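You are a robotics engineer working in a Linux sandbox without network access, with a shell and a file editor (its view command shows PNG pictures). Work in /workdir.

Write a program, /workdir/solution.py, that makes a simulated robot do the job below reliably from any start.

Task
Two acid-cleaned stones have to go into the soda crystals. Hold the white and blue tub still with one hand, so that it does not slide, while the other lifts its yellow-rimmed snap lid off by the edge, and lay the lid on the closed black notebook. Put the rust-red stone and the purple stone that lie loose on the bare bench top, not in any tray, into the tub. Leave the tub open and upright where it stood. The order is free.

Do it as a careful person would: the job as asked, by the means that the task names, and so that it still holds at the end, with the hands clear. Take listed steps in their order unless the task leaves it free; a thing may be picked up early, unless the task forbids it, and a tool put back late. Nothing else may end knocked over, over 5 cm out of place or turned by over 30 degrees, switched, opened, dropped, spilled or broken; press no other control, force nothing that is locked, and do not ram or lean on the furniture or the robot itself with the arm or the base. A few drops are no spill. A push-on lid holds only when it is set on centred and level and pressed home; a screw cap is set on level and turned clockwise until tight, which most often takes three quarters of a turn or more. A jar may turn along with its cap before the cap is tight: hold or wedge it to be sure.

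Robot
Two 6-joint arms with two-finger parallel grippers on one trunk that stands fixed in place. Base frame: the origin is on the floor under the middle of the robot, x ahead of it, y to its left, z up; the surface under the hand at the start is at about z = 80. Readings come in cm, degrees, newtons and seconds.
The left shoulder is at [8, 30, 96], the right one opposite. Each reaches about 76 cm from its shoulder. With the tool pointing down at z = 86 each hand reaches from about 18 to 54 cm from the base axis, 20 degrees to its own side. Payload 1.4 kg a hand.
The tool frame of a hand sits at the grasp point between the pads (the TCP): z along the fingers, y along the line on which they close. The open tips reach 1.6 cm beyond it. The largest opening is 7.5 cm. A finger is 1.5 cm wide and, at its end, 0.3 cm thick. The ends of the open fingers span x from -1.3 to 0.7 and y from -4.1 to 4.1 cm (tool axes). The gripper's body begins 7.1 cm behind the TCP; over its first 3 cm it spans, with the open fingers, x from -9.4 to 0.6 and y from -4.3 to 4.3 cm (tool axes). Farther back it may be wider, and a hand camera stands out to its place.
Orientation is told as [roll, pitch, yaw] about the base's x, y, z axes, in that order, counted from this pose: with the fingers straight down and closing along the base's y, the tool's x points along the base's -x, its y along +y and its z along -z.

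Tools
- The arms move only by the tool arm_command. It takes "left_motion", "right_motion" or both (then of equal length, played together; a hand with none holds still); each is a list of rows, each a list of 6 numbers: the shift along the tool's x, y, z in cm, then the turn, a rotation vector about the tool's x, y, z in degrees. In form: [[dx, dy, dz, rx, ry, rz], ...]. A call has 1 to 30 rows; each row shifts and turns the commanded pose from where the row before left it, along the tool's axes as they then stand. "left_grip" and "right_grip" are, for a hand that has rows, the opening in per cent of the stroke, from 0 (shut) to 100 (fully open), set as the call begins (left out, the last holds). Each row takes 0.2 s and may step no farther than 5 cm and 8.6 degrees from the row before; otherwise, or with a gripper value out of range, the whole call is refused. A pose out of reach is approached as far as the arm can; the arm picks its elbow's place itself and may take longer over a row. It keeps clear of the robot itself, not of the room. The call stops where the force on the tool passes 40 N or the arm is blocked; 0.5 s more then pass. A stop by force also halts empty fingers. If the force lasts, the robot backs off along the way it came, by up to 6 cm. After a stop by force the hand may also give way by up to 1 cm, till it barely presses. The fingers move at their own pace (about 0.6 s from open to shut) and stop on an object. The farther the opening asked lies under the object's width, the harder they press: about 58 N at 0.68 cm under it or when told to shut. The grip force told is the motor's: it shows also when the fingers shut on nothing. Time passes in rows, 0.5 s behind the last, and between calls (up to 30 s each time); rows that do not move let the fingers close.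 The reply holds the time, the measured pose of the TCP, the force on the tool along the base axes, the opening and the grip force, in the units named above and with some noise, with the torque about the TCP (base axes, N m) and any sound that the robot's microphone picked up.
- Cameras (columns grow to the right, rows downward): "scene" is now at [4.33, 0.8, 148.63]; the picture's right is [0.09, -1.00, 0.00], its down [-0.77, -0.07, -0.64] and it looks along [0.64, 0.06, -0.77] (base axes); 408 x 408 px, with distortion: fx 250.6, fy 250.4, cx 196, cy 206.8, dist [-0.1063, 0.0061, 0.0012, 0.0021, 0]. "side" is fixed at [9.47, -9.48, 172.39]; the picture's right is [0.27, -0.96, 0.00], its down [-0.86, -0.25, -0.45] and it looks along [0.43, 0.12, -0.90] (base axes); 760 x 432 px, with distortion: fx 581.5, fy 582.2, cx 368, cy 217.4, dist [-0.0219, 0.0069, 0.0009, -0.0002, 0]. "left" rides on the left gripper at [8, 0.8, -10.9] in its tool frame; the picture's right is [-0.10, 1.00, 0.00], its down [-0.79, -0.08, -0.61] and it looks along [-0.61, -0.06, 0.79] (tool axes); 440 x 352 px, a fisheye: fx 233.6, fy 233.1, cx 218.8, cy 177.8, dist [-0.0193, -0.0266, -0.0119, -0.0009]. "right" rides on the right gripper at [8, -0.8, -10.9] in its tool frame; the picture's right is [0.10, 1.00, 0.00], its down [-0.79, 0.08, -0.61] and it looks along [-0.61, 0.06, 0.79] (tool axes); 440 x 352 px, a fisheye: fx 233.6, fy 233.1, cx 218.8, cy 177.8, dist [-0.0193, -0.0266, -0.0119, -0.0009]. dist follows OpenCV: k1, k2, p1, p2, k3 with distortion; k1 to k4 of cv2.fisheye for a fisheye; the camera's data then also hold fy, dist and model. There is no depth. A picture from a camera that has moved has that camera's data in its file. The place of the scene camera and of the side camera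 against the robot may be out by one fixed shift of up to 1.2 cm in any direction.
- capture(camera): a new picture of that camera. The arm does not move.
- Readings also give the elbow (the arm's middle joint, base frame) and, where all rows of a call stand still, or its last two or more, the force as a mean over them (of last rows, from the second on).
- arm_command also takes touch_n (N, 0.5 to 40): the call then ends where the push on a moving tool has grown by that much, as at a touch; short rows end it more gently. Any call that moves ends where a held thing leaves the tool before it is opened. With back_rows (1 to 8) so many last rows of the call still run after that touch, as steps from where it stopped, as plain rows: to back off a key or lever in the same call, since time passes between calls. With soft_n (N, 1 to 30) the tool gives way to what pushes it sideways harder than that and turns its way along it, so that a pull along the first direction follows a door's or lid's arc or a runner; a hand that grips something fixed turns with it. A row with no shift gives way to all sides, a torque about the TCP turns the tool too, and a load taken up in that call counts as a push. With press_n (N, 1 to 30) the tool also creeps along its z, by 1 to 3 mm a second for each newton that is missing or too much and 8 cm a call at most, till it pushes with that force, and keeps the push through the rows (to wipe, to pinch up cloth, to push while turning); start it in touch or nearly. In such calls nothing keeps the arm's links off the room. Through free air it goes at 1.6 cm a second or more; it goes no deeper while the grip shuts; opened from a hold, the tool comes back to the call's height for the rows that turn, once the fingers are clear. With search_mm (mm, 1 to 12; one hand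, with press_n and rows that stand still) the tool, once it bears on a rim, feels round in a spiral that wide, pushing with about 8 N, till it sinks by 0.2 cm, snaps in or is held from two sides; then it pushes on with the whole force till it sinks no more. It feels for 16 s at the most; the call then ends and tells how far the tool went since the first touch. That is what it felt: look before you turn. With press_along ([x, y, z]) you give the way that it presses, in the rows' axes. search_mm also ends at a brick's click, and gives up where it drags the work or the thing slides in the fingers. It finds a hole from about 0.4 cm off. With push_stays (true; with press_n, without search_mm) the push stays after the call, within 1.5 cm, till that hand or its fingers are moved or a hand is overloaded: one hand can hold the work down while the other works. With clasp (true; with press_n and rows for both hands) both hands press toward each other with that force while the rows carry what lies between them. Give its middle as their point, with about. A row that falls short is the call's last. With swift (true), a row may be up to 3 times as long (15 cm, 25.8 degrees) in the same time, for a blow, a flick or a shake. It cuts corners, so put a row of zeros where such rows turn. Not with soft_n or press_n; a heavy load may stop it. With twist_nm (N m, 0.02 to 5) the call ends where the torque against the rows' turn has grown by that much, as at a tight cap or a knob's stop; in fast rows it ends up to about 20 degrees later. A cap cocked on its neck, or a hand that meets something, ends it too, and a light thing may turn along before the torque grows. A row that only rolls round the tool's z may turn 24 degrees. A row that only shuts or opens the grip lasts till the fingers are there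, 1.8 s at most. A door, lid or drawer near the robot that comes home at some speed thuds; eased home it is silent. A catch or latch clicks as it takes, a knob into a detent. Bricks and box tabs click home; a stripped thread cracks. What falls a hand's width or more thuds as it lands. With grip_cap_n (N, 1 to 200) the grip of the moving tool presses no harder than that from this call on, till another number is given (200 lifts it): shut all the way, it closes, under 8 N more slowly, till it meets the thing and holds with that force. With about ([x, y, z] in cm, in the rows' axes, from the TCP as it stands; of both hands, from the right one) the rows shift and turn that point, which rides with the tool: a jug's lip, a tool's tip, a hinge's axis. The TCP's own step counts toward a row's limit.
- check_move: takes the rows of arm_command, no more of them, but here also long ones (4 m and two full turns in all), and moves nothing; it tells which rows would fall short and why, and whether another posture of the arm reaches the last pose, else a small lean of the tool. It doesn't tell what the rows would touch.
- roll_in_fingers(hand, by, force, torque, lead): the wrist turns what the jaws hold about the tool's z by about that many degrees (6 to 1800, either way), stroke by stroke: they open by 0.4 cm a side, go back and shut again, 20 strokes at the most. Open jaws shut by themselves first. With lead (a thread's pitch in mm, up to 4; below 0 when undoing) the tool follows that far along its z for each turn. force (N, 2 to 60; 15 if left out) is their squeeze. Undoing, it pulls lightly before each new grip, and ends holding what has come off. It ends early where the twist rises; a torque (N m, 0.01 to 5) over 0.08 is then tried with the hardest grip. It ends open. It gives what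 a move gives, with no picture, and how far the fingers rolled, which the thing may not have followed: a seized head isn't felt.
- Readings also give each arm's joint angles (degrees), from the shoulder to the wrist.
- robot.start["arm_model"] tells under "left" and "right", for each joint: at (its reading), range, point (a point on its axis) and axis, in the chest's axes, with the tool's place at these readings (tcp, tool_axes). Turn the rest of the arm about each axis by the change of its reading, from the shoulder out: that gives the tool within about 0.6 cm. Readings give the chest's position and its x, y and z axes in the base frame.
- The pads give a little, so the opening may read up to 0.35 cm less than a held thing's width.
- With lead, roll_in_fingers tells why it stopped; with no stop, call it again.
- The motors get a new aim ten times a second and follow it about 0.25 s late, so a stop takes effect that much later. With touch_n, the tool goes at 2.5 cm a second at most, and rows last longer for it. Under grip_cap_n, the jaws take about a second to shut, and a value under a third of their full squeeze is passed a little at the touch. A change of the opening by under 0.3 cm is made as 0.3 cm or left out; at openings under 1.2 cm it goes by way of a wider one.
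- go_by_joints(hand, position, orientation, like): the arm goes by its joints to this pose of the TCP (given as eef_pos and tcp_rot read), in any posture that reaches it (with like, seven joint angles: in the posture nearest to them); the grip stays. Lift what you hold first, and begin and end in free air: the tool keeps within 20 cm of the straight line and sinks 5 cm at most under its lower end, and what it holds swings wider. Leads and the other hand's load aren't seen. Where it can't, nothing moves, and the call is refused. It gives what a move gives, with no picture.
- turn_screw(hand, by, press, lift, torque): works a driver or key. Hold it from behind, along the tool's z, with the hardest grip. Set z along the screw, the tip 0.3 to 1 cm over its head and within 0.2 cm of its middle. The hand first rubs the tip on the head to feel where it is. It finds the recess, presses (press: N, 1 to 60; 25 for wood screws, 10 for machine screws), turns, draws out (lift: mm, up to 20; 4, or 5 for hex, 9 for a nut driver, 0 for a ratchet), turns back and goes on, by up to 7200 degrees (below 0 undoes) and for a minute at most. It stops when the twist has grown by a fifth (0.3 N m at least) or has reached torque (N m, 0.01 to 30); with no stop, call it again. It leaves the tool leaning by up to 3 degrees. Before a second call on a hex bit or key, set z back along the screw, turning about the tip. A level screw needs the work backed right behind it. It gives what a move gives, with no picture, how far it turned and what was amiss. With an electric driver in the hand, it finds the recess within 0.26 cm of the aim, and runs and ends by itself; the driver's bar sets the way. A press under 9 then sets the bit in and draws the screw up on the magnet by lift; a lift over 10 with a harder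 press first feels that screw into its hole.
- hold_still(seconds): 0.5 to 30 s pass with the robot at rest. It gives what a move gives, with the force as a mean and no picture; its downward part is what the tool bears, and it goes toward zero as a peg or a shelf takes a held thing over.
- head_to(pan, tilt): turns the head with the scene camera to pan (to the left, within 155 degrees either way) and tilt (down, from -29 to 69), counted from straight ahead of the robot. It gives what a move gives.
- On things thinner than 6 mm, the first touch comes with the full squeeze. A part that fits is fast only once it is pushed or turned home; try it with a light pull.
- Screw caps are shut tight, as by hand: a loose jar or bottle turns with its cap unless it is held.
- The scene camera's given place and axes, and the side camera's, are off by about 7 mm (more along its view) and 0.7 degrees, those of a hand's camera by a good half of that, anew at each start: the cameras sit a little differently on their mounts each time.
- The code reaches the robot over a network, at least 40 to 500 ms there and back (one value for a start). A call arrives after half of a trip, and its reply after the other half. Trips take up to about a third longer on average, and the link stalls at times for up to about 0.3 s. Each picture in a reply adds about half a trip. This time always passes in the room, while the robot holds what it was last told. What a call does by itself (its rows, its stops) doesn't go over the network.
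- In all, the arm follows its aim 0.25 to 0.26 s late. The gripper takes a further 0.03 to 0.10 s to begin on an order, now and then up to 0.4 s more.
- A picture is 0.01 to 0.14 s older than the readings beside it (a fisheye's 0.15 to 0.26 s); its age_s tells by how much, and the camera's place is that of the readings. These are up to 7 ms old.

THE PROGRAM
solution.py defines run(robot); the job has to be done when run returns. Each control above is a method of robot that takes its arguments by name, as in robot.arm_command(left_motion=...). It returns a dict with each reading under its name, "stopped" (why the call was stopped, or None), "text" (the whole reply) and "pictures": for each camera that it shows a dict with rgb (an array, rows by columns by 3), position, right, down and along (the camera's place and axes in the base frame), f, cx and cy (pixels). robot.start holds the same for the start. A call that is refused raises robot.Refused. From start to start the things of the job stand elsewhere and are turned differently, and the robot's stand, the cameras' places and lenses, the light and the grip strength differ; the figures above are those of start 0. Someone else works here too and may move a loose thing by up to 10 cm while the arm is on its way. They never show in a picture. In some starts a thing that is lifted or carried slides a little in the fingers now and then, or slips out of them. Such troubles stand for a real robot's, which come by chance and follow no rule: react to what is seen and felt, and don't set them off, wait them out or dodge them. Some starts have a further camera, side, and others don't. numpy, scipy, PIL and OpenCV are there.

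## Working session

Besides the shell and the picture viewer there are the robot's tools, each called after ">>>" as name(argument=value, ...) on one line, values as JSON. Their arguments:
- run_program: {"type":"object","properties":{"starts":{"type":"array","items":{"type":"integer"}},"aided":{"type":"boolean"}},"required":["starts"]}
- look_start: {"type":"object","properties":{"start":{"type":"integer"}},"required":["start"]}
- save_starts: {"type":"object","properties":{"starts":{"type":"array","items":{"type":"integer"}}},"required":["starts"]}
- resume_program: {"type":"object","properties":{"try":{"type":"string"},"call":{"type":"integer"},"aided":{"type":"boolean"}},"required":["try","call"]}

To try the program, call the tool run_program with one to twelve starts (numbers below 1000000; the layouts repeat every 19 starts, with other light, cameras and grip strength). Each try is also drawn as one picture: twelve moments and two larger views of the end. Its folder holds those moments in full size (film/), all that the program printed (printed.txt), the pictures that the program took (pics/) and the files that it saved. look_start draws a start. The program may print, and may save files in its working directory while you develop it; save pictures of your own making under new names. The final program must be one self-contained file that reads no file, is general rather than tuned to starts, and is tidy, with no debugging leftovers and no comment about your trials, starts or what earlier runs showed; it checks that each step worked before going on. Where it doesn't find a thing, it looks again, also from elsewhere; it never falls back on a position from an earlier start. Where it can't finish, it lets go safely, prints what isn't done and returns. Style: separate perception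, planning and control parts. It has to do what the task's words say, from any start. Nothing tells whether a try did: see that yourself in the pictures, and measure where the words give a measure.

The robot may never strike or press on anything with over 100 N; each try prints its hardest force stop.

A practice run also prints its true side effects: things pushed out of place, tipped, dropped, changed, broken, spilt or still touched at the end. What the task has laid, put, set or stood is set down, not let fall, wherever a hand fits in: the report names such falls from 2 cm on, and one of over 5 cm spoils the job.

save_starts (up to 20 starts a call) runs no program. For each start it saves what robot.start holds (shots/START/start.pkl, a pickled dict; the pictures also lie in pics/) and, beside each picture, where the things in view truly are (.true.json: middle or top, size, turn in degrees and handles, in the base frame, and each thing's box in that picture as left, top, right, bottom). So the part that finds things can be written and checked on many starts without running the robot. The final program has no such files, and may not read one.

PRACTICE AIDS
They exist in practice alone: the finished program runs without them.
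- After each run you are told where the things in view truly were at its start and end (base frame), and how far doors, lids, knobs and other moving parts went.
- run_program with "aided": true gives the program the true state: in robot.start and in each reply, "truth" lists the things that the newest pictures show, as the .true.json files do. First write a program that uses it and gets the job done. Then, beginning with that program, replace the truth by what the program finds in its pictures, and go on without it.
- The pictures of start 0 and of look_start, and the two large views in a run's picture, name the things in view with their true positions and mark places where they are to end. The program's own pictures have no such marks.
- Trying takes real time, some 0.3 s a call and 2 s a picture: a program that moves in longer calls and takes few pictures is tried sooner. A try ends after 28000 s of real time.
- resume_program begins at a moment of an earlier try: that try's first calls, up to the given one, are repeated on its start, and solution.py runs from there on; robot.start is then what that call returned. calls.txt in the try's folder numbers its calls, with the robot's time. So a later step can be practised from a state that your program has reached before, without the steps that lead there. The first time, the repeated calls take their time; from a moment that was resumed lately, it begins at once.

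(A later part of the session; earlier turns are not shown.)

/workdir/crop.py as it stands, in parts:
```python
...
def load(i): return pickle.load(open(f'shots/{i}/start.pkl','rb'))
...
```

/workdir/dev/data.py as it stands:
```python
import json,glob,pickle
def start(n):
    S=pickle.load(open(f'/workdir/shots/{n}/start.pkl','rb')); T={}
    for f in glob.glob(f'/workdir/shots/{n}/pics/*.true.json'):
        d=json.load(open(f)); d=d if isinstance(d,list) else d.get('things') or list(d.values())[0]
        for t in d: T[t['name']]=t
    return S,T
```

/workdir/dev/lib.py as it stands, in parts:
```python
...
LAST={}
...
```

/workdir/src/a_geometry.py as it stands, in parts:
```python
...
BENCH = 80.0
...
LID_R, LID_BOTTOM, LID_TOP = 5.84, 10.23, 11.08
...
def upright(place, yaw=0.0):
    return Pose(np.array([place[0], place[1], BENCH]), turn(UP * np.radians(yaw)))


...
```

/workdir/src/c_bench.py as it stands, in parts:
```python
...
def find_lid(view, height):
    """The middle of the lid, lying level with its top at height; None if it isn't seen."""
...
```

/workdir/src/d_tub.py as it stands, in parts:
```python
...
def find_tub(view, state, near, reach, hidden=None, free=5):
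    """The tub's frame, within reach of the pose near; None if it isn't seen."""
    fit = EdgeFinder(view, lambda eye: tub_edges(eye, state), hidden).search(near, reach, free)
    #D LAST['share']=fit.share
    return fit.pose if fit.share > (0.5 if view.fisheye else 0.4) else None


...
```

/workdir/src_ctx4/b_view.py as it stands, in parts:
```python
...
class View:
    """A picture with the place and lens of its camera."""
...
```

```bash
cd /workdir && cat src/h_control.py
```

```text
# ======================================================================================
# Control
# ======================================================================================

STILL = [0.0] * 6
FAST, CAREFUL, SLOW = 3.3, 1.5, 0.5  # cm a row
THINNEST = {"lid": 0.3, **dict.fromkeys(STONES, 1.8)}
OUTLINES = {"lid": [(x, y, z + LID_AHEAD) for x, z, _ in circle(LID_R + 1, count=12) for y in (-1, 1)],
            **dict.fromkeys(STONES, list(product((-3, 3), (-2.5, 2.5), (-1.5, 3))))}


class Link:
    """The robot with its newest readings."""

    def __init__(self, robot):
        self.robot, self.readings = robot, robot.start
        self.sounds = ""

    def call(self, control, **arguments):
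        try:
            reply = getattr(self.robot, control)(**arguments)
        except self.robot.Refused as refusal:
            raise Trouble(f"{control} was refused: {refusal}") from refusal
        if "left_eef_pos" in reply:
            self.readings = reply
        self.sounds += " ".join(line for line in reply["text"].splitlines() if line.startswith("heard"))
        return reply

    def picture(self, camera):
        return self.call("capture", camera=camera)["pictures"][camera]


class Arm:
    def __init__(self, link, side):
        self.link, self.side = link, side
        start = link.robot.start
        self.kinematics = Kinematics(start["arm_model"][side], np.array(start["chest position"]))
        self.camera_error = np.zeros(3)
        self.load = None

    @property
    def pose(self):
        readings = self.link.readings
        R = Rotation.from_euler("xyz", readings[f"{self.side}_tcp_rot"], degrees=True).as_matrix()
        return Pose(np.array(readings[f"{self.side}_eef_pos"], float), R @ np.diag([-1.0, 1.0, -1.0]))

    @property
    def joints(self):
        return np.array(self.link.readings[f"{self.side}_joint angles"], float)[self.kinematics.used]

    @property
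    def opening(self):
        return self.link.readings[f"{self.side}_gripper_width"]

    def play(self, rows, opening=None, **options):
        if opening is not None:
            options[f"{self.side}_grip"] = float(np.clip(100 * opening / FULL_OPENING, 0, 100))
        for first in range(0, len(rows), 30):
            reply = self.link.call("arm_command", **{f"{self.side}_motion": rows[first:first + 30]}, **options)
            if reply["stopped"]:
                raise Trouble(f"the {self.side} arm {reply['stopped']}")

    def grip(self, opening, **options):
        self.play([STILL] * 5, opening, **options)

    def take(self, name):
        self.grip(0.0)
        self.load = name

    def check_load(self):
        if self.load and self.opening < THINNEST[self.load]:
            name, self.load = self.load, None
            raise Trouble(f"the {self.side} hand has lost the {name}")

    def let_go(self, opening):
        self.check_load()
        self.load = None
        self.grip(opening)

    def line(self, goal, pace=CAREFUL, opening=None):
        self.play(straight_rows(self.pose, goal, pace), opening)

    def shift(self, by, pace=CAREFUL, opening=None):
        self.line(moved(self.pose, by), pace, opening)

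    def swing(self, goal, pace=FAST, opening=None):
        """Go to goal by the joints; for changes of posture in free air."""
        q = self.kinematics.solve(goal, self.joints)
        if q is None:
            raise Trouble(f"the {self.side} arm can't reach {np.round(goal.p)}")
        #D low=[(P.p+hand_points(7.5)@P.R.T)[:,2].min() for P in map(self.kinematics.forward,np.linspace(self.joints,q,15))]
        #D if min(low)<min(low[0],low[-1])-1 and min(low)<95: D('SWING SAGS',np.array([low[0],min(low),low[-1]]))
        self.play(paced_joint_rows(self.kinematics, self.joints, q, pace), opening)

    def settle(self, goal, within_cm=0.25):
        """Go the last bit to goal against the joints' friction."""
        for _ in range(3):
            self.line(goal, SLOW)
            if np.linalg.norm(self.pose.p - goal.p) < within_cm:
                break

    def touch_down(self, most):
        """Lower the hand in steps till it stays behind, and ease off again; the height of its tips at the touch."""
        step, heights = 0.6, [self.pose.p[2]]
        for count in range(1, int(most / step) + 3):
            self.shift(-step * UP, SLOW)
            heights.append(self.pose.p[2])
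            if count > 1 and heights[-3] - heights[-1] < 0.25:
                tips = (self.pose.p + self.pose.R @ [0.7, 0, 1.6])[2]
                #D D('touch',tips,-np.diff(heights),np.round(self.link.readings[self.side+'_ft_force']))
                self.shift((count * step - heights[0] + heights[-1]) * UP, SLOW)
                return tips
        raise Trouble(f"the {self.side} hand doesn't find the bench")

    def withdraw(self):
        """Draw the fingers back out of whatever they are at, and rise."""
        pose = self.pose
        if pose.p[2] < BENCH + 16:
            self.shift(-4 * pose.R[:, 2])
            rise = max(BENCH + 17 - self.pose.p[2], 0)
            self.shift(rise * (UP - 0.2 * heading(azimuth_of(pose.R[:, 2]))), FAST)

    def retire(self):
        if np.linalg.norm(self.pose.p - ready_pose(self.side).p) > 5:
            self.withdraw()
            self.swing(ready_pose(self.side, -90 if self.load == "lid" else 0), CAREFUL if self.load else FAST)

    def look(self):
        """A picture from the hand at rest, and the part of it that the hand and its load cover."""
        self.play([STILL])
        self.check_load()
        view = View(self.link.picture(self.side), self.pose.R @ self.camera_error)
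        return view, finger_mask(view, self.pose, self.opening, OUTLINES.get(self.load))

    def calibrate(self):
        error = camera_error(self.look()[0], self.pose, self.opening)
        #D D('camera error',self.side,error)
        if error is not None:
            self.camera_error = self.camera_error + error

    def see_tub(self, state, near, reach=2.4):
        """The tub's frame as this arm's readings place it."""
        view, hidden = self.look()
        tub = find_tub(view, state, near, reach, hidden)
        #D D(self.side,state,LAST['share'],*([] if tub is None else ['foot',tub.p,'tilt',np.degrees(tub.R[:2,2]),'tcp',within(tub,self.pose).p]))
        if tub is None:
            raise Trouble(f"the {self.side} hand doesn't see the tub where it stood")
        return levelled(tub)

    def servo(self, state, tub, goal, within_cm, opening=None):
        """Bring the hand to a pose in the tub's frame, looking after each move; the tub's frame as last seen."""
        for _ in range(3):
            self.line(placed(tub, goal), opening=opening)
            tub = self.see_tub(state, tub)
            if np.linalg.norm(within(tub, self.pose).p - goal.p) < within_cm:
                break
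        return tub


class Clamp:
    """The two soft arms pressing the tub between them, from where they stand."""

    def __init__(self, left, right, toward_left, brace_azimuth):
        self.link, self.arms = left.link, (left, right)
        self.rest = self.aims = [left.joints, right.joints]
        self.pushes = (-toward_left, toward_left - 0.1 * UP)
        self.lines = (1.5 * left.pose.R[:, 2], 5.7 * heading(brace_azimuth))

    def press(self, force):
        aims = [arm.kinematics.loaded(q, force * push, line)
                for arm, q, push, line in zip(self.arms, self.rest, self.pushes, self.lines)]
        motions = {f"{arm.side}_motion": joint_rows(arm.kinematics, old, new, 4) + [STILL] * 2
                   for arm, old, new in zip(self.arms, self.aims, aims)}
        self.aims = aims
        stopped = self.link.call("arm_command", **motions)["stopped"]
        if stopped:
            raise Trouble(f"pressing the tub {stopped}")
```

```bash
cd /workdir && cat src/j_job.py
```

```text
Option = namedtuple("Option", "merit stone arm grasp obstacles direct")


class Job:
    """The steps of the job, and what is known to be done."""

    ROUNDS = 16
    HEAD_POSES = ((5, 52), (20, 46), (-10, 58))

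    def __init__(self, robot):
        self.link = Link(robot)
        self.left, self.right = self.arms = Arm(self.link, "left"), Arm(self.link, "right")
        self.scene, self.scene_error = None, np.zeros(3)
        self.lid_loose, self.stowed = False, set()
        self.origin, self.tried, self.doubted, self.lost_over_tub = None, [], [], set()

    def undone(self):
        lid = [] if self.scene and lid_on_notebook(self.scene) else ["the lid isn't on the notebook"]
        return lid + [f"the {kind} isn't in the tub" for kind in STONES if kind not in self.stowed]

    def work(self):
        """Look and take the next step, till nothing is left to do."""
        self.prepare()
        for _ in range(self.ROUNDS):
            try:
                self.survey()
                if not self.undone():
                    return
                self.next_step()
            except Trouble as trouble:
                print(f"Looking again, as {trouble}.")
                #D D('TROUBLE',trouble)

    def next_step(self):
        holder = next((arm for arm in self.arms if arm.load), None)
        if holder and holder.load == "lid":
            self.lay_lid()
        elif holder:
            self.put_in(holder)
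        elif self.scene.covered:
            self.open_tub()
        elif len(self.stowed) < len(STONES):
            self.move_stone()
        else:
            raise Trouble("the lid lies off the notebook")

    def prepare(self):
        for arm in self.arms:
            arm.shift(9 * UP)
            arm.swing(ready_pose(arm.side), opening=FULL_OPENING)
            arm.calibrate()

    def survey(self):
        """Read the bench from the head camera, with the hands out of its way."""
        for arm in self.arms:
            arm.retire()
            arm.check_load()
        for pan, tilt in self.HEAD_POSES:
            self.link.call("head_to", pan=pan, tilt=tilt)
            try:
                self.scene = read_scene(View(self.link.picture("scene"), self.scene_error), self.scene and self.scene.foot)
            except Trouble as trouble:
                missed = trouble
                #D D('missed',trouble)
            else:
                #D scene=self.scene; D('scene',LAST['share'],'foot',scene.foot[:2],'nb',scene.notebook.p[:2],'lid',scene.lid,*[f'{s.kind[:4]} {s.place[:2]} {s.score:.2f}' for s in scene.stones if s.kind])
                return
        raise missed

    # ---- the lid

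    @property
    def lid_state(self):
        return "ajar" if self.lid_loose else "shut"

    def brace(self, plan, tub, gaps):
        """Set the right hand's open fingers round the tub."""
        for gap in gaps:
            tub = self.right.servo(self.lid_state, tub, brace_pose(plan.brace, gap), 0.3 * (1 + gap))
        return tub

    def pry(self, plan, tub, force):
        """Clamp the tub between the hands and spread the left fingers under the skirt, till the lid pops."""
        left, outward = self.left, heading(plan.thumb.phi)
        for gap in (1.0, 0.05):
            tub = left.servo("shut", tub, thumb_pose(*plan.thumb, gap), 0.3, opening=0.15)
        clamp = Clamp(left, self.right, tub.R @ outward, plan.brace)
        self.link.sounds = ""
        try:
            for share in (0.25, 0.6, 1.0):
                clamp.press(share * force)
            clamped = left.see_tub("shut", tub)
            #D THUMB(self,clamped)
            if clamped.R[:, 2] @ tub.R[:, 2] < np.cos(np.radians(4)):
                raise Trouble("the tub leans between the hands")
            opening, upward = 0.06, np.sign(left.pose.R[2, 1])
            for wider in (0.6, 1.05, 1.45, 1.8, 2.15, 2.5):
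                left.play([[0.0, float(upward * (wider - opening) / 4), 0.0, 0.0, 0.0, 0.0]] * 2 + [STILL] * 3, wider)
                opening = wider
                if "pop" in self.link.sounds:
                    break
            #D D('pried',self.link.sounds,force,opening)
        finally:
            clamp.press(5.0)
            clamp.press(-1.0)
            self.lid_loose = "pop" in self.link.sounds
            left.shift(2 * outward)
        return left.see_tub(self.lid_state, tub)

    def lift_lid(self, pinch, tub, braced):
        """Pinch the loosened lid by its edge and lift it off."""
        left, outward = self.left, heading(pinch.phi)
        for radius, tolerance in ((7.2, 0.4), (5.55, 0.3)):
            tub = left.servo("ajar", tub, pinch_pose(*pinch, radius, 11.1), tolerance, opening=2.6)
        left.shift(-0.4 * outward, SLOW)
        left.take("lid")
        #D D('pinched',left.opening)
        left.shift(3.5 * UP, SLOW)
        #D self.right.see_tub('ajar',braced)
        left.shift(2.5 * UP + 3 * outward, SLOW)
        #D self.link.picture('left'); D('lifted',left.opening)
        left.check_load()

    def lay_lid(self, offset=0.0):
        """Lay the lid on the notebook, which the left hand expects at offset from where the head saw it."""
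        left = self.left
        azimuth = plan_lay(left.kinematics, self.scene.notebook, self.scene.clutter)
        notebook = moved(self.scene.notebook, offset)
        left.swing(moved(lay_pose(azimuth, 18), notebook.p), CAREFUL)
        for height in (13, 9):
            left.line(placed(levelled(notebook), lay_pose(azimuth, height)))
            view, hidden = left.look()
            seen = fit_notebook(view, notebook, 8, hidden)
            #D D('notebook',LAST['share'],azimuth,*([] if seen is None else [seen.p,np.degrees(seen.R[:2,2])]),left.opening)
            if seen is None and height == 13:
                raise Trouble("the notebook isn't where it was seen")
            notebook = seen or notebook
        left.line(placed(levelled(notebook), lay_pose(azimuth, 5.8)), SLOW)
        left.let_go(2.2)
        left.line(placed(levelled(notebook), lay_pose(azimuth, 2.3)), SLOW)
        #D self.link.picture('left'); D('low')
        left.shift(-3.5 * heading(azimuth), SLOW)

    def open_tub(self):
        left, right, foot = self.left, self.right, self.scene.foot
        clutter = shifted(self.scene.clutter, -foot)
        plan = plan_opening(left.kinematics, right.kinematics, foot, foot, clutter)
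        right.swing(moved(brace_lookout(plan.brace), foot), opening=FULL_OPENING)
        left.swing(moved(thumb_lookout(plan.thumb), foot), opening=0.15)
        tub, braced = (arm.see_tub(self.lid_state, upright(foot), 5.5) for arm in self.arms)
        plan = plan_opening(left.kinematics, right.kinematics, tub.p, braced.p, clutter)
        #D D(plan)
        braced = self.brace(plan, braced, (4.0, 1.2))
        tub = left.servo(self.lid_state, tub, thumb_pose(*plan.thumb, 3.0), 1.5)
        for force in (17, 23, 28):
            braced = self.brace(plan, braced, (0.1,))
            if not self.lid_loose:
                tub = self.pry(plan, tub, force)
            if self.lid_loose:
                break
        else:
            raise Trouble("the lid doesn't come loose")
        self.lift_lid(plan.pinch, tub, braced)
        self.lay_lid((tub.p - foot) * [1, 1, 0])
        self.survey()
        self.scene_error = self.scene_error + ((tub.p + braced.p) / 2 - self.scene.foot) * [1, 1, 0]

    # ---- the stones

    def stones_near(self, arm, place, reach):
        view, hidden = arm.look()
        middle = np.r_[place[:2], BENCH + STONE_HEIGHT / 2]
        stones = find_stones(TopView(view, middle[2], middle, (reach + 7, reach + 10), 0.15, hidden))
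        #D D(arm.side,'near',place,*[f'{str(s.kind)[:4]} {s.place[:2]} {s.score:.2f}' for s in stones if s.kind or s.score>.75])
        return view, [stone for stone in stones if flat_distance(stone.place, place) < reach]

    def see_stone(self, arm, kinds, near, reach):
        view, stones = self.stones_near(arm, near, reach)
        for stone in stones:
            if stone.kind in kinds:
                return view, stone.place
        raise Trouble(f"the {kinds[0]} isn't where it was seen")

    def other(self, arm):
        return self.left if arm is self.right else self.right

    def release_for(self, arm, width):
        return plan_release(arm.kinematics, self.scene.foot, width, 5.6 if self.stowed else 4.4)

    def pick(self, arm, stone, grasp, obstacles):
        """Take a stone off the bench; the result is how far the arm's readings place it from the sighting."""
        self.other(arm).retire()
        arm.swing(stone_lookouts(stone.place, grasp.R)[0], opening=grasp.opening)
        try:
            view, place = self.see_stone(arm, [stone.kind], stone.place, 5.5)
        except Trouble:
            self.doubted.append(stone.place)
            self.tried.append(grasp.R)
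            raise
        grasp = plan_grasp(arm.kinematics, place, shifted(obstacles, place - stone.place), self.tried) or grasp
        #D D('  regrasp',AD(grasp.R),grasp.opening,grasp.merit)
        self.tried.append(grasp.R)
        for pose in stone_lookouts(place, grasp.R):
            arm.line(pose, opening=grasp.opening)
        view, place = self.see_stone(arm, [stone.kind, None], place, 3.0)
        arm.line(moved(grasp_pose(place, grasp.R), 2.4 * UP))
        bench = arm.touch_down(5.5)
        place = view.p + (place - view.p) * (bench + STONE_HEIGHT / 2 - view.p[2]) / (place[2] - view.p[2])
        arm.line(moved(grasp_pose(place, grasp.R), 0.5 * UP), SLOW)
        arm.settle(grasp_pose(place, grasp.R))
        #D self.link.picture(arm.side); D('at stone',arm.pose.p-grasp_pose(place, grasp.R).p)
        arm.take(stone.kind)
        self.origin = Pose(place, grasp.R)
        #D held = arm.opening
        arm.shift(3 * UP, SLOW)
        #D self.link.picture(arm.side); D('held',held,arm.opening)
        arm.check_load()
        self.tried = []
        for pose in stone_lookouts(place, grasp.R)[::-1]:
            arm.line(pose)
        return place - stone.place

    def put_in(self, arm):
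        kind, release = arm.load, self.release_for(arm, arm.opening)
        if release is None:
            self.put_down(arm, *self.origin)
            raise Trouble(f"the {arm.side} hand can't get into the tub")
        arm.swing(moved(tub_lookout(release.pose.R), self.scene.foot), 2.2)
        tub = arm.see_tub("open", upright(self.scene.foot), 5.5)
        release = plan_release(arm.kinematics, tub.p, arm.opening, 5.6 if self.stowed else 4.4) or release
        #D D('release',release.height,release.pose.p,AD(release.pose.R))
        above = over_rim(release.pose)
        self.lost_over_tub.add(kind)
        tub = arm.servo("open", tub, above, 0.4)
        #D HELD(arm,tub,kind)
        arm.line(placed(tub, release.pose), SLOW)
        #D tub=arm.see_tub('open',tub); D('in',within(tub,arm.pose).p-release.pose.p,arm.opening)
        arm.let_go(arm.opening + RELEASE_GAP + 0.2)
        self.stowed.add(kind)
        arm.line(placed(tub, above), SLOW)
        #D self.link.picture(arm.side); D('out')

    def put_down(self, arm, place, R):
        arm.swing(stone_lookouts(place, R)[0], 2.2)
        arm.line(moved(grasp_pose(place, R), 2.5 * UP))
        arm.touch_down(6.0)
        arm.let_go(FULL_OPENING)

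    def options(self, sightings):
        """The ways to take the stones that are still to be moved, the best first."""
        def belief(stone):
            return stone.score - 0.3 * sum(flat_distance(place, stone.place) < 2.5 for place in self.doubted)

        scene, options = self.scene, []
        releases = {arm: self.release_for(arm, 3.8) for arm in self.arms}
        heights = {arm: release.height if release else np.inf for arm, release in releases.items()}
        for stone, arm in product(sightings, self.arms):
            if stone.kind in set(STONES) - self.stowed and belief(stone) > 0.5:
                others = [cylinder(other.place, 2.4, 3.0) for other in scene.stones if flat_distance(other.place, stone.place) > 4]
                obstacles = np.vstack([scene.clutter[flat_distance(scene.clutter, stone.place) > 3.2],
                                       cylinder(scene.foot, TUB_RIM_R, TUB_HEIGHT)] + others)
                grasp = plan_grasp(arm.kinematics, stone.place, obstacles, self.tried)
                direct = heights[arm] <= max(HIGHEST_RELEASE, heights[self.other(arm)] + 1)
                if grasp:
                    merit = 15 * min(belief(stone), 0.85) + grasp.merit - (min(heights[arm], 9) if direct else 11)
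                    options.append(Option(merit, stone, arm, grasp, obstacles, direct))
        return sorted(options, key=lambda option: -option.merit)

    def search(self):
        """Seek with the hands' cameras what the head camera doesn't show."""
        for arm, spot, pose in search_lookouts(self.arms, self.scene.foot):
            self.other(arm).retire()
            arm.swing(pose, opening=FULL_OPENING)
            options = self.options(self.stones_near(arm, spot, 15)[1])
            if options:
                return options
        return []

    def move_stone(self):
        options = self.options(self.scene.stones) or self.search()
        if not options:
            self.stowed |= self.lost_over_tub
            self.doubted = []
            raise Trouble("no stone is found on the bench")
        _, stone, arm, grasp, obstacles, direct = options[0]
        self.lost_over_tub.discard(stone.kind)
        #D D('pick',stone.kind,arm.side,AD(grasp.R),grasp.opening,grasp.merit,'direct' if direct else 'relay')
        if direct:
            self.pick(arm, stone, grasp, obstacles)
            self.put_in(arm)
        else:
            place, R = plan_handover(arm.kinematics, self.other(arm).kinematics, stone.place, obstacles)
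            #D D('handover',place,AD(R))
            self.put_down(arm, place + self.pick(arm, stone, grasp, obstacles), R)


def run(robot):
    job = Job(robot)
    #D job.ROUNDS=8
    job.work()
    for arm in job.arms:
        arm.retire()
    print("Not done: " + "; ".join(job.undone()) + "." if job.undone() else "Done.")
```

```bash
cd /workdir && cat dev/build.sh dev/log.sh dev/dbg.py dev/lib.py dev/caps.py dev/multi.py; python3 dev/t10.py; ls runs | tail -20
```

```text
#!/bin/bash
# build.sh [extra file]: dev build with logging;  build.sh final: the program alone
cd /workdir
if [ "$1" = final ]; then cat src/[a-z]_*.py | grep -v '^ *#D ' > solution.py
else cat src/[a-z]_*.py dev/dbg.py $1 | sed 's/^\( *\)#D /\1/' > solution.py; fi
python3 -m py_compile solution.py
#!/bin/bash
# log.sh run start [from pattern] : compact log without the servo lines
grep -vE '^\[[0-9]+\] (left|right) (shut|ajar) (0\.[789]|1\.)[^|]*$' /workdir/runs/$1_start$2/dbg.txt | sed -E 's/np.float64//g; s/ +/ /g' | sed -n "/${3:-.}/,\$p" | cut -c1-${W:-170} | head -${N:-60}

# ---- development only
import pickle as _pk
np.set_printoptions(precision=2,suppress=True,linewidth=200)
_LOG=[]; TRUTH={}
_call=Link.call
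def _logged(self,control,**a):
    r=_call(self,control,**a)
    for t in r.get('truth') or []: TRUTH[t['name']]=t
    if control=='capture':
        _LOG.append(dict(cam=a['camera'],pic=r['pictures'][a['camera']],r={k:v for k,v in self.readings.items() if k!='pictures'},truth=r.get('truth')))
        _pk.dump(_LOG[-1],open(f'cap{len(_LOG)-1:03d}.pkl','wb'))
    if r.get('stopped'): D('  STOP',r['stopped'][:90])
    for l in r['text'].splitlines():
        if 'short by' in l: D('  SHORT',l[:5],l[l.find('(')+1:][:90])
        elif l.startswith('heard') and 'pop' not in l: D('  ',l[:100])
    return r
Link.call=_logged
_out=open('dbg.txt','w'); _old={}
def D(*a):
    t=''
    for k,n in (('T','soda crystals tub'),('L','lid'),('J','field-found jasper'),('F','field-found fluorite'),('N','notebook')):
        if n in TRUTH:
            v=(TRUTH[n]['centre'],TRUTH[n].get('tilt'))
            if _old.get(k)!=v: t+=f' {k}{v[0]}/{v[1]}'.replace(', ',' '); _old[k]=v
    print(f'[{len(_LOG)-1}]',*[f'{x:.2f}' if isinstance(x,float) else ' '.join(str(x).split()) for x in a],'|'+t if t else '',file=_out,flush=True)
LAST={}
def AD(R): return f'az{azimuth_of(R[:,2]):.0f}/dip{np.degrees(-np.arcsin(R[2,2])):.0f}'
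def THUMB(job,tub):
    P=within(tub,job.left.pose); t=thumb_tip(P,job.left.opening); up=np.sign(P.R[2,1])*P.R[:,1]; r=job.link.readings
    D(f'  thumb w{job.left.opening} phi{azimuth_of(t):.0f} gap{np.hypot(*t[:2])-wall_radius(t[2]):.2f} h{t[2]:.2f} lean{np.degrees(np.arcsin(up@heading(azimuth_of(t)))):.1f}',np.round(r['left_ft_force']),np.round(r['right_ft_force']))
def HELD(arm,tub,kind):
    n='field-found '+('fluorite' if kind.startswith('purple') else 'jasper')
    if n in TRUTH:
        P=within(tub,arm.pose); T=np.array(TRUTH['soda crystals tub']['centre'])-UP*5.35
        D('HELD',(np.array(TRUTH[n]['centre'])-T-P.p)@P.R)
import glob,pickle,sys,re
LAST={}
for _f in sorted(glob.glob('/workdir/src/[a-z]_*.py')): exec(compile(re.sub(r"#D (LAST)",r"\1",open(_f).read()),_f,'exec'))
np.set_printoptions(precision=2,suppress=True,linewidth=200)
exec(open('/workdir/dev/data.py').read())
def cap(run,st,i): return pickle.load(open(f'/workdir/runs/{run}_start{st}/cap{i:03d}.pkl','rb'))
def rpose(r,h): return Pose(np.array(r[h+'_eef_pos']),Rotation.from_euler('xyz',r[h+'_tcp_rot'],degrees=True).as_matrix()@np.diag([-1.,1,-1]))
def u8(x): x=np.clip(x,0,255).astype(np.uint8); return cv2.cvtColor(x,cv2.COLOR_GRAY2BGR) if x.ndim==2 else x[...,::-1].copy()
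def grid(ims,n):
    h=max(i.shape[0] for i in ims); w=max(i.shape[1] for i in ims)
    ims=[np.pad(i,((0,h-i.shape[0]),(0,w-i.shape[1]),(0,0))) for i in ims]; ims+=[ims[0]*0]*(-len(ims)%n)
    cv2.imwrite('/workdir/v/a.png',np.vstack([np.hstack(ims[i:i+n]) for i in range(0,len(ims),n)]))
# caps.py run start cols scale i j k ...
exec(open('/workdir/dev/lib.py').read())
run,st,cols,sc=sys.argv[1],sys.argv[2],int(sys.argv[3]),float(sys.argv[4]); ims=[]
for a in sys.argv[5:]:
    i,*crop=a.split(':'); C=cap(run,st,int(i)); im=u8(np.asarray(C['pic']['rgb']))
    if crop: c=list(map(int,crop[0].split(','))); im=im[c[1]:c[3],c[0]:c[2]]; im=cv2.resize(im,None,fx=440/im.shape[1],fy=440/im.shape[1],interpolation=cv2.INTER_CUBIC)
    im=cv2.resize(im,None,fx=sc,fy=sc,interpolation=cv2.INTER_CUBIC if sc>1 else cv2.INTER_AREA); cv2.putText(im,f"{i} {C['cam']}",(4,14),0,.5,(0,255,0),1); ims.append(im)
grid(ims,cols)
# multi.py cols scale run:start:i ...
exec(open('/workdir/dev/lib.py').read())
cols,sc=int(sys.argv[1]),float(sys.argv[2]); ims=[]
for a in sys.argv[3:]:
    run,st,i,*crop=a.split(':'); C=cap(run,st,int(i)); im=u8(np.asarray(C['pic']['rgb']))
    if crop: c=list(map(int,crop[0].split(','))); im=im[c[1]:c[3],c[0]:c[2]]; im=cv2.resize(im,None,fx=440/im.shape[1],fy=440/im.shape[1],interpolation=cv2.INTER_CUBIC)
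    im=cv2.resize(im,None,fx=sc,fy=sc,interpolation=cv2.INTER_CUBIC if sc>1 else cv2.INTER_AREA); cv2.putText(im,f"s{st} {i} {C['cam']}",(4,14),0,.5,(0,255,0),1); ims.append(im)
grid(ims,cols)
0 tub  44.2  16.5 nb  47.0  40.0 J  51.2   4.4 F  54.9  -4.7 True [(22, 'big amethyst c'), (25, 'bismuth crysta')]
1 tub  63.1  11.7 nb  57.0  40.0 J  53.4  -0.3 F  66.5 -15.5 True [(14, 'big amethyst c'), (20, 'bismuth crysta')]
2 tub  42.9  -0.4 nb  47.0  30.0 J  56.8 -21.0 F  57.6   2.6 True [(29, 'bismuth crysta'), (30, 'green bismuth ')]
3 tub  43.7  14.2 nb  52.0  35.0 J  49.1  -1.0 F  67.0  -2.7 True [(28, 'big amethyst c'), (29, 'bismuth crysta')]
4 tub  53.0  16.8 nb  47.0  35.0 J  43.3  -9.4 F  64.4  -7.5 True [(13, 'small bismuth '), (15, 'bismuth crysta')]
5 tub  50.1  11.1 nb  52.0  35.0 J  56.7  -3.5 F  64.0 -15.4 True [(21, 'big amethyst c'), (22, 'small bismuth ')]
6 tub  64.0  15.7 nb  57.0  35.0 J  58.4   1.6 F  68.9 -12.8 True [(12, 'small bismuth '), (13, 'big amethyst c')]
7 tub  39.9   8.7 nb  47.0  40.0 J  39.1  -8.9 F  46.1  -4.0 True [(28, 'big amethyst c'), (32, 'bismuth crysta')]
8 tub  49.1   3.1 nb  52.0  35.0 J  47.5 -15.0 F  68.7 -11.7 True [(24, 'big amethyst c'), (27, 'small bismuth ')]
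9 tub  45.1  21.9 nb  52.0  40.0 J  54.9   7.0 F  62.6 -11.4 True [(25, 'small bismuth '), (26, 'big amethyst c')]
10 tub  50.5  13.0 nb  52.0  30.0 J  55.6 -19.7 F  54.9  -7.2 True [(20, 'small bismuth '), (21, 'big amethyst c')]
11 tub  43.7  12.3 nb  52.0  40.0 J  48.4  -4.9 F  61.6   9.1 True [(28, 'big amethyst c'), (29, 'small bismuth ')]
12 tub  44.1  16.7 nb  47.0  35.0 J  37.5  -9.1 F  52.9  -5.7 True [(21, 'small bismuth '), (23, 'bismuth crysta')]
13 tub  46.9  -0.1 nb  52.0  35.0 J  58.6  -0.6 F  67.3  -2.0 True [(27, 'big amethyst c'), (31, 'small bismuth ')]
14 tub  43.0  12.3 nb  52.0  35.0 J  56.7 -13.6 F  55.1  -1.2 True [(28, 'big amethyst c'), (33, 'long dark amet')]
15 tub  55.7   6.6 nb  52.0  30.0 J  58.2  -5.6 F  62.9 -13.7 True [(17, 'small bismuth '), (20, 'green bismuth ')]
16 tub  43.9   0.2 nb  47.0  30.0 J  48.9 -12.2 F  62.3  -3.4 True [(26, 'small bismuth '), (28, 'bismuth crysta')]
17 tub  42.3  13.0 nb  52.0  35.0 J  46.5 -10.2 F  64.1 -12.4 True [(29, 'big amethyst c'), (31, 'bismuth crysta')]
18 tub  56.3  14.1 nb  52.0  40.0 J  54.2   0.4 F  62.7  -3.9 True [(15, 'big amethyst c'), (18, 'small bismuth ')]
032_start16
032_start2
032_start4
032_start6
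033_start0
034_start0
035_start1
035_start2
035_start3
035_start4
035_start5
035_start6
038_start1
038_start13
038_start2
038_start3
038_start4
038_start5
038_start6
038_start7
```

```bash
cd /workdir && cp -r src src_ctx5 && W=200 N=40 dev/log.sh 038 2 && cat > dev/t27.py <<'E'
exec(open('/workdir/dev/lib.py').read())
import os
for d in sorted(glob.glob('/workdir/runs/038_start*')):
    for f in sorted(glob.glob(d+'/cap*.pkl')):
        C=pickle.load(open(f,'rb'))
        if C['cam']!='scene': continue
        v=View(C['pic']); T={t['name']:t for t in C['truth']}
        lid=find_lid(v,BENCH+LID_TOP); s=None
        if lid is not None:
            find_tub(v,'shut',upright(lid),1.2,free=2); s=LAST['share']
        tc=np.array(T['soda crystals tub']['centre']) if 'soda crystals tub' in T else None
        o=None
        if tc is not None:
            t=find_tub(v,'open',upright(tc+[2,1,0]),12,free=2); o=LAST['share']
        print(d[-7:],f[-7:-4],'lid',lid,'shut',s and round(s,2),'open',o and round(o,2),'true lid',T.get('lid',{}).get('centre'))
E
python3 dev/t27.py 2>&1 | awk '!s[$1 $4 $5 $6]++' | head -50
```

```text
[0] camera error left [0.45 0. 0.66] | T[42.9 -0.4 85.4]/0 L[42.9 -0.4 90.6]/0 J[56.8 -21.0 81.4]/0 F[57.6 2.6 81.4]/0 N[47.0 30.0 80.6]/0
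[1] camera error right [-0.48 0.29 0.69] 
[2] scene 0.98 foot [44.48 1.77] nb [48.25 32. ] lid None rust [ 58.79 -19.03] 0.94 rust [ 81.56 -37.42] 0.88 purp [61.49 5.33] 0.86 
[4] OpeningPlan(brace=92, thumb=Thumb(phi=92, slant=30, dip=8), pinch=Pinch(phi=108, dip=8)) 
[12] left shut 0.95 foot [43.26 -1.85 80.28] tilt [-1.66 0.84] tcp [-0.16 7.2 8.95] | T[42.8 -0.4 85.4]/0 L[42.8 -0.4 90.6]/0
[12] thumb w0.19 phi90 gap0.00 h8.71 lean7.5 [-1. 14. 1.] [ 3. -14. -0.] 
[12] pried heard: pop 17 1.80 | T[42.7 -0.4 85.4]/0 L[42.7 -0.4 90.8]/1
[13] left ajar 0.94 foot [43.92 -1.21 80.07] tilt [-1.47 0.4 ] tcp [-0.02 9.27 9.12] | T[43.0 -0.3 85.4]/0 L[43.0 -0.3 90.7]/0
[15] left ajar 0.88 foot [43.86 -1.53 80.23] tilt [-1.36 0.67] tcp [-2.36 6.95 11.89] | L[43.0 -0.4 90.8]/0
[16] left ajar 0.91 foot [43.88 -1.58 80.26] tilt [-1.72 0.95] tcp [-2.22 6.83 11.61] | T[43.0 -0.4 85.4]/0 L[43.0 -0.4 90.7]/0
[17] left ajar 0.90 foot [43.9 -1.66 80.26] tilt [-1.61 0.81] tcp [-2.22 6.87 11.42] | T[43.1 -0.4 85.4]/0 L[43.1 -0.5 90.7]/0
[17] pinched 0.84 | T[43.3 -0.7 85.5]/2 L[43.4 -0.9 90.9]/1
[18] right ajar 0.96 foot [43.9 0.37 80.53] tilt [-2.99 -1.85] tcp [ 0.1 -6.11 8.35] | T[43.3 -0.8 85.4]/0 L[43.0 -1.3 93.1]/3
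[19] lifted 0.84 | L[42.4 1.1 96.1]/3
[20] notebook 0.79 -45 [47.3 30.44 79.13] [-0.44 -2.59] 0.84 | L[47.5 28.6 92.9]/23
[21] notebook 0.68 -45 [47.39 30.43 79. ] [ 0.25 -2.13] 0.84 | L[46.6 28.7 86.9]/25
[22] low | L[46.8 29.3 82.0]/2
[23] missed the notebook isn't seen | L[46.7 29.4 81.8]/0 N[46.8 30.1 80.6]/0
[24] missed the notebook isn't seen 
[25] missed the notebook isn't seen 
[25] TROUBLE the notebook isn't seen 
[26] missed the notebook isn't seen 
[27] missed the notebook isn't seen 
[28] missed the notebook isn't seen 
[28] TROUBLE the notebook isn't seen 
[29] missed the notebook isn't seen 
[30] missed the notebook isn't seen 
[31] missed the notebook isn't seen 
[31] TROUBLE the notebook isn't seen 
[32] missed the notebook isn't seen 
[33] missed the notebook isn't seen 
[34] missed the notebook isn't seen 
[34] TROUBLE the notebook isn't seen 
[35] missed the notebook isn't seen 
[36] missed the notebook isn't seen 
[37] missed the notebook isn't seen 
[37] TROUBLE the notebook isn't seen 
[38] missed the notebook isn't seen 
[39] missed the notebook isn't seen 
[40] missed the notebook isn't seen 
_start1 002 lid [62.25 11.25 91.08] shut 0.7 open 0.74 true lid [63.1, 11.7, 90.6]
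_start1 024 lid [50.5  33.   91.08] shut 0.39 open 0.55 true lid [57.6, 39.8, 81.8]
start13 002 lid [45.75  0.75 91.08] shut 0.99 open 0.86 true lid [46.9, -0.1, 90.6]
start13 025 lid [44.25 30.   91.08] shut 0.41 open 0.84 true lid [51.1, 34.0, 81.8]
start13 026 lid [44.25 30.25 91.08] shut 0.42 open 0.83 true lid [51.1, 34.0, 81.8]
_start2 002 lid [44.25  1.75 91.08] shut 0.98 open 0.76 true lid None
_start2 023 lid [42.25 27.75 91.08] shut 0.43 open 0.77 true lid [46.7, 29.4, 81.8]
_start2 024 lid [42.   28.25 91.08] shut 0.43 open 0.75 true lid [46.7, 29.4, 81.8]
_start2 025 lid [42.25 27.5  91.08] shut 0.43 open 0.77 true lid [46.7, 29.4, 81.8]
_start2 028 lid [42.5  27.25 91.08] shut 0.41 open 0.78 true lid [46.7, 29.4, 81.8]
_start2 034 lid [42.25 27.25 91.08] shut 0.41 open 0.75 true lid [46.7, 29.4, 81.8]
_start2 036 lid [42.   28.   91.08] shut 0.43 open 0.76 true lid [46.7, 29.4, 81.8]
_start3 002 lid [42.75 14.5  91.08] shut 0.99 open 0.76 true lid [43.7, 14.2, 90.6]
_start3 025 lid [44.75 30.25 91.08] shut 0.43 open 0.81 true lid [51.7, 34.7, 81.8]
_start3 026 lid [44.5  31.   91.08] shut 0.44 open 0.84 true lid [51.7, 34.7, 81.8]
_start3 027 lid [45.   30.25 91.08] shut 0.42 open 0.86 true lid [51.7, 34.7, 81.8]
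_start3 028 lid [44.25 31.   91.08] shut 0.43 open 0.81 true lid [51.7, 34.7, 81.8]
_start3 029 lid [44.75 30.75 91.08] shut 0.43 open 0.85 true lid [51.7, 34.7, 81.8]
_start3 032 lid [44.5  30.75 91.08] shut 0.45 open 0.87 true lid [51.7, 34.7, 81.8]
_start3 033 lid [44.75 30.   91.08] shut 0.42 open 0.85 true lid [51.7, 34.7, 81.8]
_start3 034 lid [44.75 30.5  91.08] shut 0.42 open 0.81 true lid [51.7, 34.7, 81.8]
_start4 002 lid [53.75 17.25 91.08] shut 0.94 open 0.84 true lid [53.0, 16.8, 90.6]
_start4 025 lid [42.   30.   91.08] shut 0.44 open 0.85 true lid [46.4, 34.2, 81.8]
_start4 026 lid [42.   30.5  91.08] shut 0.42 open 0.81 true lid [46.4, 34.2, 81.8]
_start4 027 lid [42.   29.5  91.08] shut 0.41 open 0.82 true lid [46.4, 34.2, 81.8]
_start4 031 lid [41.5  30.75 91.08] shut 0.42 open 0.83 true lid [46.4, 34.2, 81.8]
_start4 035 lid [41.5  31.   91.08] shut 0.44 open 0.79 true lid [46.4, 34.2, 81.8]
_start4 046 lid [41.5  30.5  91.08] shut 0.43 open 0.77 true lid [46.4, 34.2, 81.8]
_start5 002 lid [51.75 12.25 91.08] shut 0.96 open 0.86 true lid [50.1, 11.1, 90.6]
_start5 024 lid [46.75 31.25 91.08] shut 0.43 open 0.85 true lid [51.6, 34.6, 81.8]
_start5 025 lid [46.75 31.75 91.08] shut 0.45 open 0.79 true lid [51.6, 34.6, 81.8]
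_start5 026 lid [46.5  30.75 91.08] shut 0.41 open 0.78 true lid [51.6, 34.6, 81.8]
_start5 029 lid [46.25 31.25 91.08] shut 0.44 open 0.88 true lid [51.6, 34.6, 81.8]
_start5 034 lid [46.5  32.   91.08] shut 0.42 open 0.81 true lid [51.6, 34.6, 81.8]
_start5 036 lid [46.5  31.25 91.08] shut 0.4 open 0.84 true lid [51.6, 34.6, 81.8]
_start5 042 lid [46.75 31.   91.08] shut 0.44 open 0.85 true lid [51.6, 34.6, 81.8]
_start6 002 lid [63.5  14.75 91.08] shut 0.85 open 0.79 true lid [64.0, 15.7, 90.6]
_start6 033 lid [63.5   9.25 91.08] shut 0.86 open 0.84 true lid [63.9, 10.0, 90.6]
_start6 055 lid [49.75 26.   91.08] shut 0.41 open 0.74 true lid [56.9, 31.4, 81.8]
_start6 056 lid [50.   26.75 91.08] shut 0.39 open 0.77 true lid [56.9, 31.4, 81.8]
_start6 057 lid [49.5  26.75 91.08] shut 0.41 open 0.74 true lid [56.9, 31.4, 81.8]
_start6 058 lid [49.75 27.25 91.08] shut 0.4 open 0.74 true lid [56.9, 31.4, 81.8]
_start6 059 lid [49.75 25.5  91.08] shut 0.41 open 0.75 true lid [56.9, 31.4, 81.8]
_start6 060 lid [49.75 26.25 91.08] shut 0.41 open 0.74 true lid [56.9, 31.4, 81.8]
_start6 069 lid [50.   26.   91.08] shut 0.41 open 0.8 true lid [56.9, 31.4, 81.8]
_start6 070 lid [49.75 27.   91.08] shut 0.42 open 0.81 true lid [56.9, 31.4, 81.8]
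_start7 002 lid [40.    8.75 91.08] shut 0.94 open 0.79 true lid [39.9, 8.7, 90.6]
_start7 022 lid [40.25  9.25 91.08] shut 0.97 open 0.8 true lid [40.0, 9.1, 90.7]
_start7 069 lid [40.25  9.5  91.08] shut 0.97 open 0.82 true lid [40.0, 9.3, 90.7]
```

```bash
cd /workdir && sed -E 's/np.float64//g; s/ +/ /g' runs/038_start6/dbg.txt | cut -c1-190 | head -75
```

```text
[0] camera error left [-0.18 -0.2 -0.07] | T[64.0 15.7 85.4]/0 L[64.0 15.7 90.6]/0 J[58.4 1.6 81.4]/0 F[68.9 -12.8 81.4]/0 N[57.0 35.0 80.6]/0
[1] camera error right [-0.32 -0.06 0.14] 
[2] scene 0.85 foot [64.05 14.88] nb [56.5 33.25] lid None rust [58.62 0.93] 1.00 purp [ 68.48 -13.44] 0.98 purp [ 43.75 -38.99] 0.74 purp [ 72.8 -38.46] 0.70 purp [ 69.84 -39.1 ] 0.60 
[3] left shut 0.99 foot [64.84 16.28 79.98] tilt [-3.01 -2.13] tcp [-5.07 12.22 17.39] 
[4] right shut 0.99 foot [63.92 16.27 79.41] tilt [ 1.9 -0.41] tcp [ -5.96 -15.51 18.13] 
[4] OpeningPlan(brace=64, thumb=Thumb(phi=76, slant=45, dip=16), pinch=Pinch(phi=108, dip=8)) 
[5] right shut 0.99 foot [64.26 16.57 79.69] tilt [ 1.82 -1. ] tcp [-4.78 -9.21 8.69] 
[6] right shut 1.00 foot [64.2 16.57 79.79] tilt [ 2. -0.76] tcp [-3.37 -6.7 7.93] 
[7] left shut 1.00 foot [64.82 15.48 80.52] tilt [-3.85 -1.37] tcp [ 2.29 10.68 8.96] 
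[8] right shut 0.99 foot [64.14 16.56 79.81] tilt [ 1.95 -0.66] tcp [-2.74 -5.52 8.53] 
[9] left shut 0.97 foot [64.3 15.28 80.63] tilt [-3.75 -1.07] tcp [1.55 8.07 7.86] 
[10] left shut 1.00 foot [64.31 15.25 80.57] tilt [-3.64 -1.14] tcp [1.47 8.04 9.55] 
[11] left shut 1.00 foot [64.26 15.25 80.59] tilt [-3.69 -1.11] tcp [1.35 8.02 9.19] 
[12] left shut 1.00 foot [64.14 15.19 80.65] tilt [-3.59 -0.94] tcp [1.11 6.99 8.83] 
[13] left shut 1.00 foot [64.15 15.23 80.69] tilt [-3.69 -0.94] tcp [1.28 6.97 9.07] 
[14] left shut 0.95 foot [62.55 15.04 80.7 ] tilt [-3.64 -0.68] tcp [2.7 6.17 9.05] | T[62.7 16.5 85.4]/0 L[62.6 16.5 90.6]/0
[14] thumb w0.18 phi58 gap-0.18 h8.54 lean14.3 [ 8. 14. -2.] [ -9. -17. 2.] 
[14] pried 17 2.50 | T[62.6 16.6 85.4]/0 L[62.6 16.6 90.6]/0
[15] left shut 1.00 foot [63.55 16.51 80.51] tilt [-3.53 -1.25] tcp [ 3.44 7.93 11.79] | T[63.0 16.5 85.4]/0 L[63.0 16.5 90.6]/0
[16] right shut 1.00 foot [63.77 17.03 79.94] tilt [ 2.03 -0.56] tcp [-2.16 -6.49 7.09] | T[63.3 16.5 85.4]/0 L[63.3 16.5 90.6]/0
[17] right shut 0.99 foot [63.6 17.39 79.97] tilt [ 1.82 -0.4 ] tcp [-2.14 -6.57 7.25] 
[18] right shut 0.97 foot [63.51 17.43 79.95] tilt [ 1.97 -0.96] tcp [-2.62 -5.41 8.52] | T[63.3 16.6 85.4]/0 L[63.3 16.6 90.6]/0
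[19] left shut 1.00 foot [63.56 16.47 80.36] tilt [-3.52 -1.27] tcp [1.48 7.98 9.01] 
[20] left shut 0.99 foot [63.39 16.04 80.47] tilt [-3.57 -1.16] tcp [0.91 7.84 7.87] 
[21] left shut 1.00 foot [63.44 16.06 80.58] tilt [-3.56 -1.1 ] tcp [1.21 6.95 9.2 ] | T[63.3 16.5 85.4]/0 L[63.3 16.5 90.6]/0
[22] left shut 0.97 foot [61.56 15.47 80.68] tilt [-3.3 -1.25] tcp [2.71 6.19 8.92] | T[61.8 17.2 85.4]/1 L[61.9 17.1 90.7]/1
[22] thumb w0.18 phi58 gap-0.16 h8.45 lean14.6 [ 5. 18. -2.] [ -1. -17. 0.] 
[22] pried 23 2.50 | T[61.7 17.3 85.4]/1 L[61.8 17.2 90.7]/1
[23] left shut 1.00 foot [62.85 17.14 80.38] tilt [-3.4 -1.39] tcp [ 3.42 8. 11.91] | T[62.4 17.1 85.4]/0 L[62.4 17.1 90.6]/0
[24] right shut 0.98 foot [63.43 17.68 79.93] tilt [ 1.99 -1.02] tcp [-2.46 -5.77 8.92] | T[63.0 17.1 85.4]/0 L[63.0 17.1 90.6]/0
[25] right shut 0.99 foot [63.42 17.76 79.95] tilt [ 2.01 -0.86] tcp [-2.45 -5.9 8.51] | T[63.0 17.2 85.4]/0 L[63.0 17.2 90.6]/0
[26] right shut 0.96 foot [63.41 17.97 79.86] tilt [ 2.15 -1.14] tcp [-2.53 -5.87 9.37] | T[63.2 17.2 85.4]/0 L[63.2 17.2 90.6]/0
[27] left shut 1.00 foot [63.29 17.15 80.31] tilt [-3.48 -1.36] tcp [0.98 7.94 8.7 ] 
[28] left shut 1.00 foot [63.31 17.13 80.29] tilt [-3.42 -1.33] tcp [1.27 7.97 9.43] 
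[29] left shut 1.00 foot [63.23 16.77 80.38] tilt [-3.47 -1.27] tcp [1.09 7.79 8.66] 
[30] left shut 1.00 foot [63.24 16.76 80.48] tilt [-3.52 -1.23] tcp [1.15 6.91 8.6 ] 
[31] left shut 1.00 foot [63.26 16.78 80.54] tilt [-3.51 -1.15] tcp [1.19 6.94 9.08] 
[31] SHORT left row 4: the arm would meet the other arm; short by 0.7 cm and 1.0 degrees) | T[58.3 14.2 95.6]/98 L[59.4 19.3 94.9]/98 N[57.2 31.6 80.6]/0
[31] SHORT right row 4: the arm would meet the other arm; short by 0.7 cm and 1.0 degrees) 
[32] left shut 0.00 
[32] TROUBLE the left hand doesn't see the tub where it stood | T[63.9 10.0 85.4]/0 L[63.9 10.0 90.6]/0 N[57.3 31.7 80.6]/0
[33] scene 0.86 foot [63.99 9.21] nb [56.5 30. ] lid None purp [ 68.58 -13.41] 0.98 rust [58.26 1.11] 0.94 purp [ 43.91 -39.08] 0.72 purp [ 72.98 -38.55] 0.72 purp [ 56.44 -39.22] 0.61 
[34] left shut 0.99 foot [64.81 9.87 80.84] tilt [-3.42 -1.07] tcp [-6.81 12.28 16.58] 
[35] right shut 1.00 foot [63.72 10.69 79.37] tilt [ 2.13 -0.41] tcp [ -5.06 -16.07 17.77] 
[35] OpeningPlan(brace=72, thumb=Thumb(phi=84, slant=45, dip=8), pinch=Pinch(phi=108, dip=8)) 
[36] right shut 0.93 foot [63.97 10.95 79.67] tilt [ 2.4 -0.69] tcp [-3.26 -9.81 8.69] 
[37] right shut 0.95 foot [63.96 10.88 79.75] tilt [ 2.41 -0.55] tcp [-2.37 -6.84 8.15] 
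[38] left shut 0.99 foot [63.72 9.21 81.11] tilt [-3.89 0.11] tcp [ 1.7 10.44 9.08] 
[39] right shut 0.95 foot [63.91 10.88 79.77] tilt [ 2.57 -0.39] tcp [-1.88 -5.86 8.31] 
[40] left shut 0.99 foot [63.61 9.31 81.53] tilt [-4.58 1.07] tcp [0.33 7.77 7.42] 
[41] left shut 0.99 foot [63.73 9.4 81.51] tilt [-4.1 0.41] tcp [0.15 7.91 9.17] 
[42] left shut 0.98 foot [63.67 9.26 81.52] tilt [-4.06 0.47] tcp [0.25 7.53 9.13] 
[43] left shut 0.97 foot [63.67 9.26 81.5 ] tilt [-4.09 0.47] tcp [0.18 7.08 9.18] 
[44] left shut 0.97 foot [63.19 8.28 81.64] tilt [-4.25 0.52] tcp [0.24 7.03 9.12] | T[63.8 10.0 85.4]/0 L[63.8 10.0 90.7]/0
[44] thumb w0.15 phi84 gap-0.10 h8.77 lean7.1 [ 4. 14. -3.] [ -2. -15. 2.] 
[44] pried heard: pop 17 1.80 | T[63.7 10.1 85.4]/1 L[63.7 10.0 90.9]/2
[45] left ajar 1.00 foot [63.82 9.63 81.38] tilt [-4.17 0.25] tcp [ 0.72 9.06 10.13] | T[63.9 10.1 85.4]/0 L[63.9 10.1 90.7]/0
[46] left ajar 1.00 foot [64.1 9.69 81.07] tilt [-3.99 -0.4 ] tcp [-3.16 8.44 11.23] 
[47] left ajar 1.00 foot [64. 9.35 81.04] tilt [-3.95 -0.22] tcp [-2.32 7.29 12.18] 
[48] left ajar 1.00 foot [64.01 9.18 80.97] tilt [-3.91 -0.17] tcp [-2.21 7.15 12.13] | T[63.9 10.0 85.4]/0 L[64.0 9.9 90.7]/0
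[49] left ajar 1.00 foot [64.01 9.09 80.98] tilt [-3.83 -0.14] tcp [-2.17 6.76 11.69] | T[64.0 9.9 85.4]/0
[49] pinched 0.85 | T[64.0 9.8 85.5]/1 L[64.0 9.7 90.9]/2
[50] right ajar 0.93 foot [64.14 10.4 79.86] tilt [ 2.08 -0.71] tcp [-1.92 -5.64 7.27] | T[63.9 9.7 85.4]/0 L[63.8 9.2 92.1]/5
[51] lifted 0.85 | L[63.3 11.4 95.0]/5
[52] notebook 0.83 -45 [57.64 32.8 80.09] [-3.2 -3.37] 0.81 | L[56.1 29.3 91.6]/27
[53] notebook 0.65 -45 [57.52 32.7 80. ] [-2.24 -3.42] 0.81 | L[57.0 30.8 86.9]/27
[54] low | L[57.0 31.2 82.1]/3
[55] missed the notebook isn't seen | L[56.9 31.4 81.8]/0 N[57.1 31.8 80.6]/0
[56] scene 0.77 foot [64.28 8.97] nb [56.5 30.25] lid [57. 30.5 82.15] purp [ 68.89 -13.38] 0.95 rust [58.84 1.03] 0.90 purp [ 73.67 -38.58] 0.76 purp [ 44.17 -39.15] 0.67 purp [ 69.2 -39.28
[57] missed the notebook isn't seen 
[58] missed the notebook isn't seen 
[59] missed the notebook isn't seen 
[59] TROUBLE the notebook isn't seen 
[60] missed the notebook isn't seen 
[61] missed the notebook isn't seen 
```

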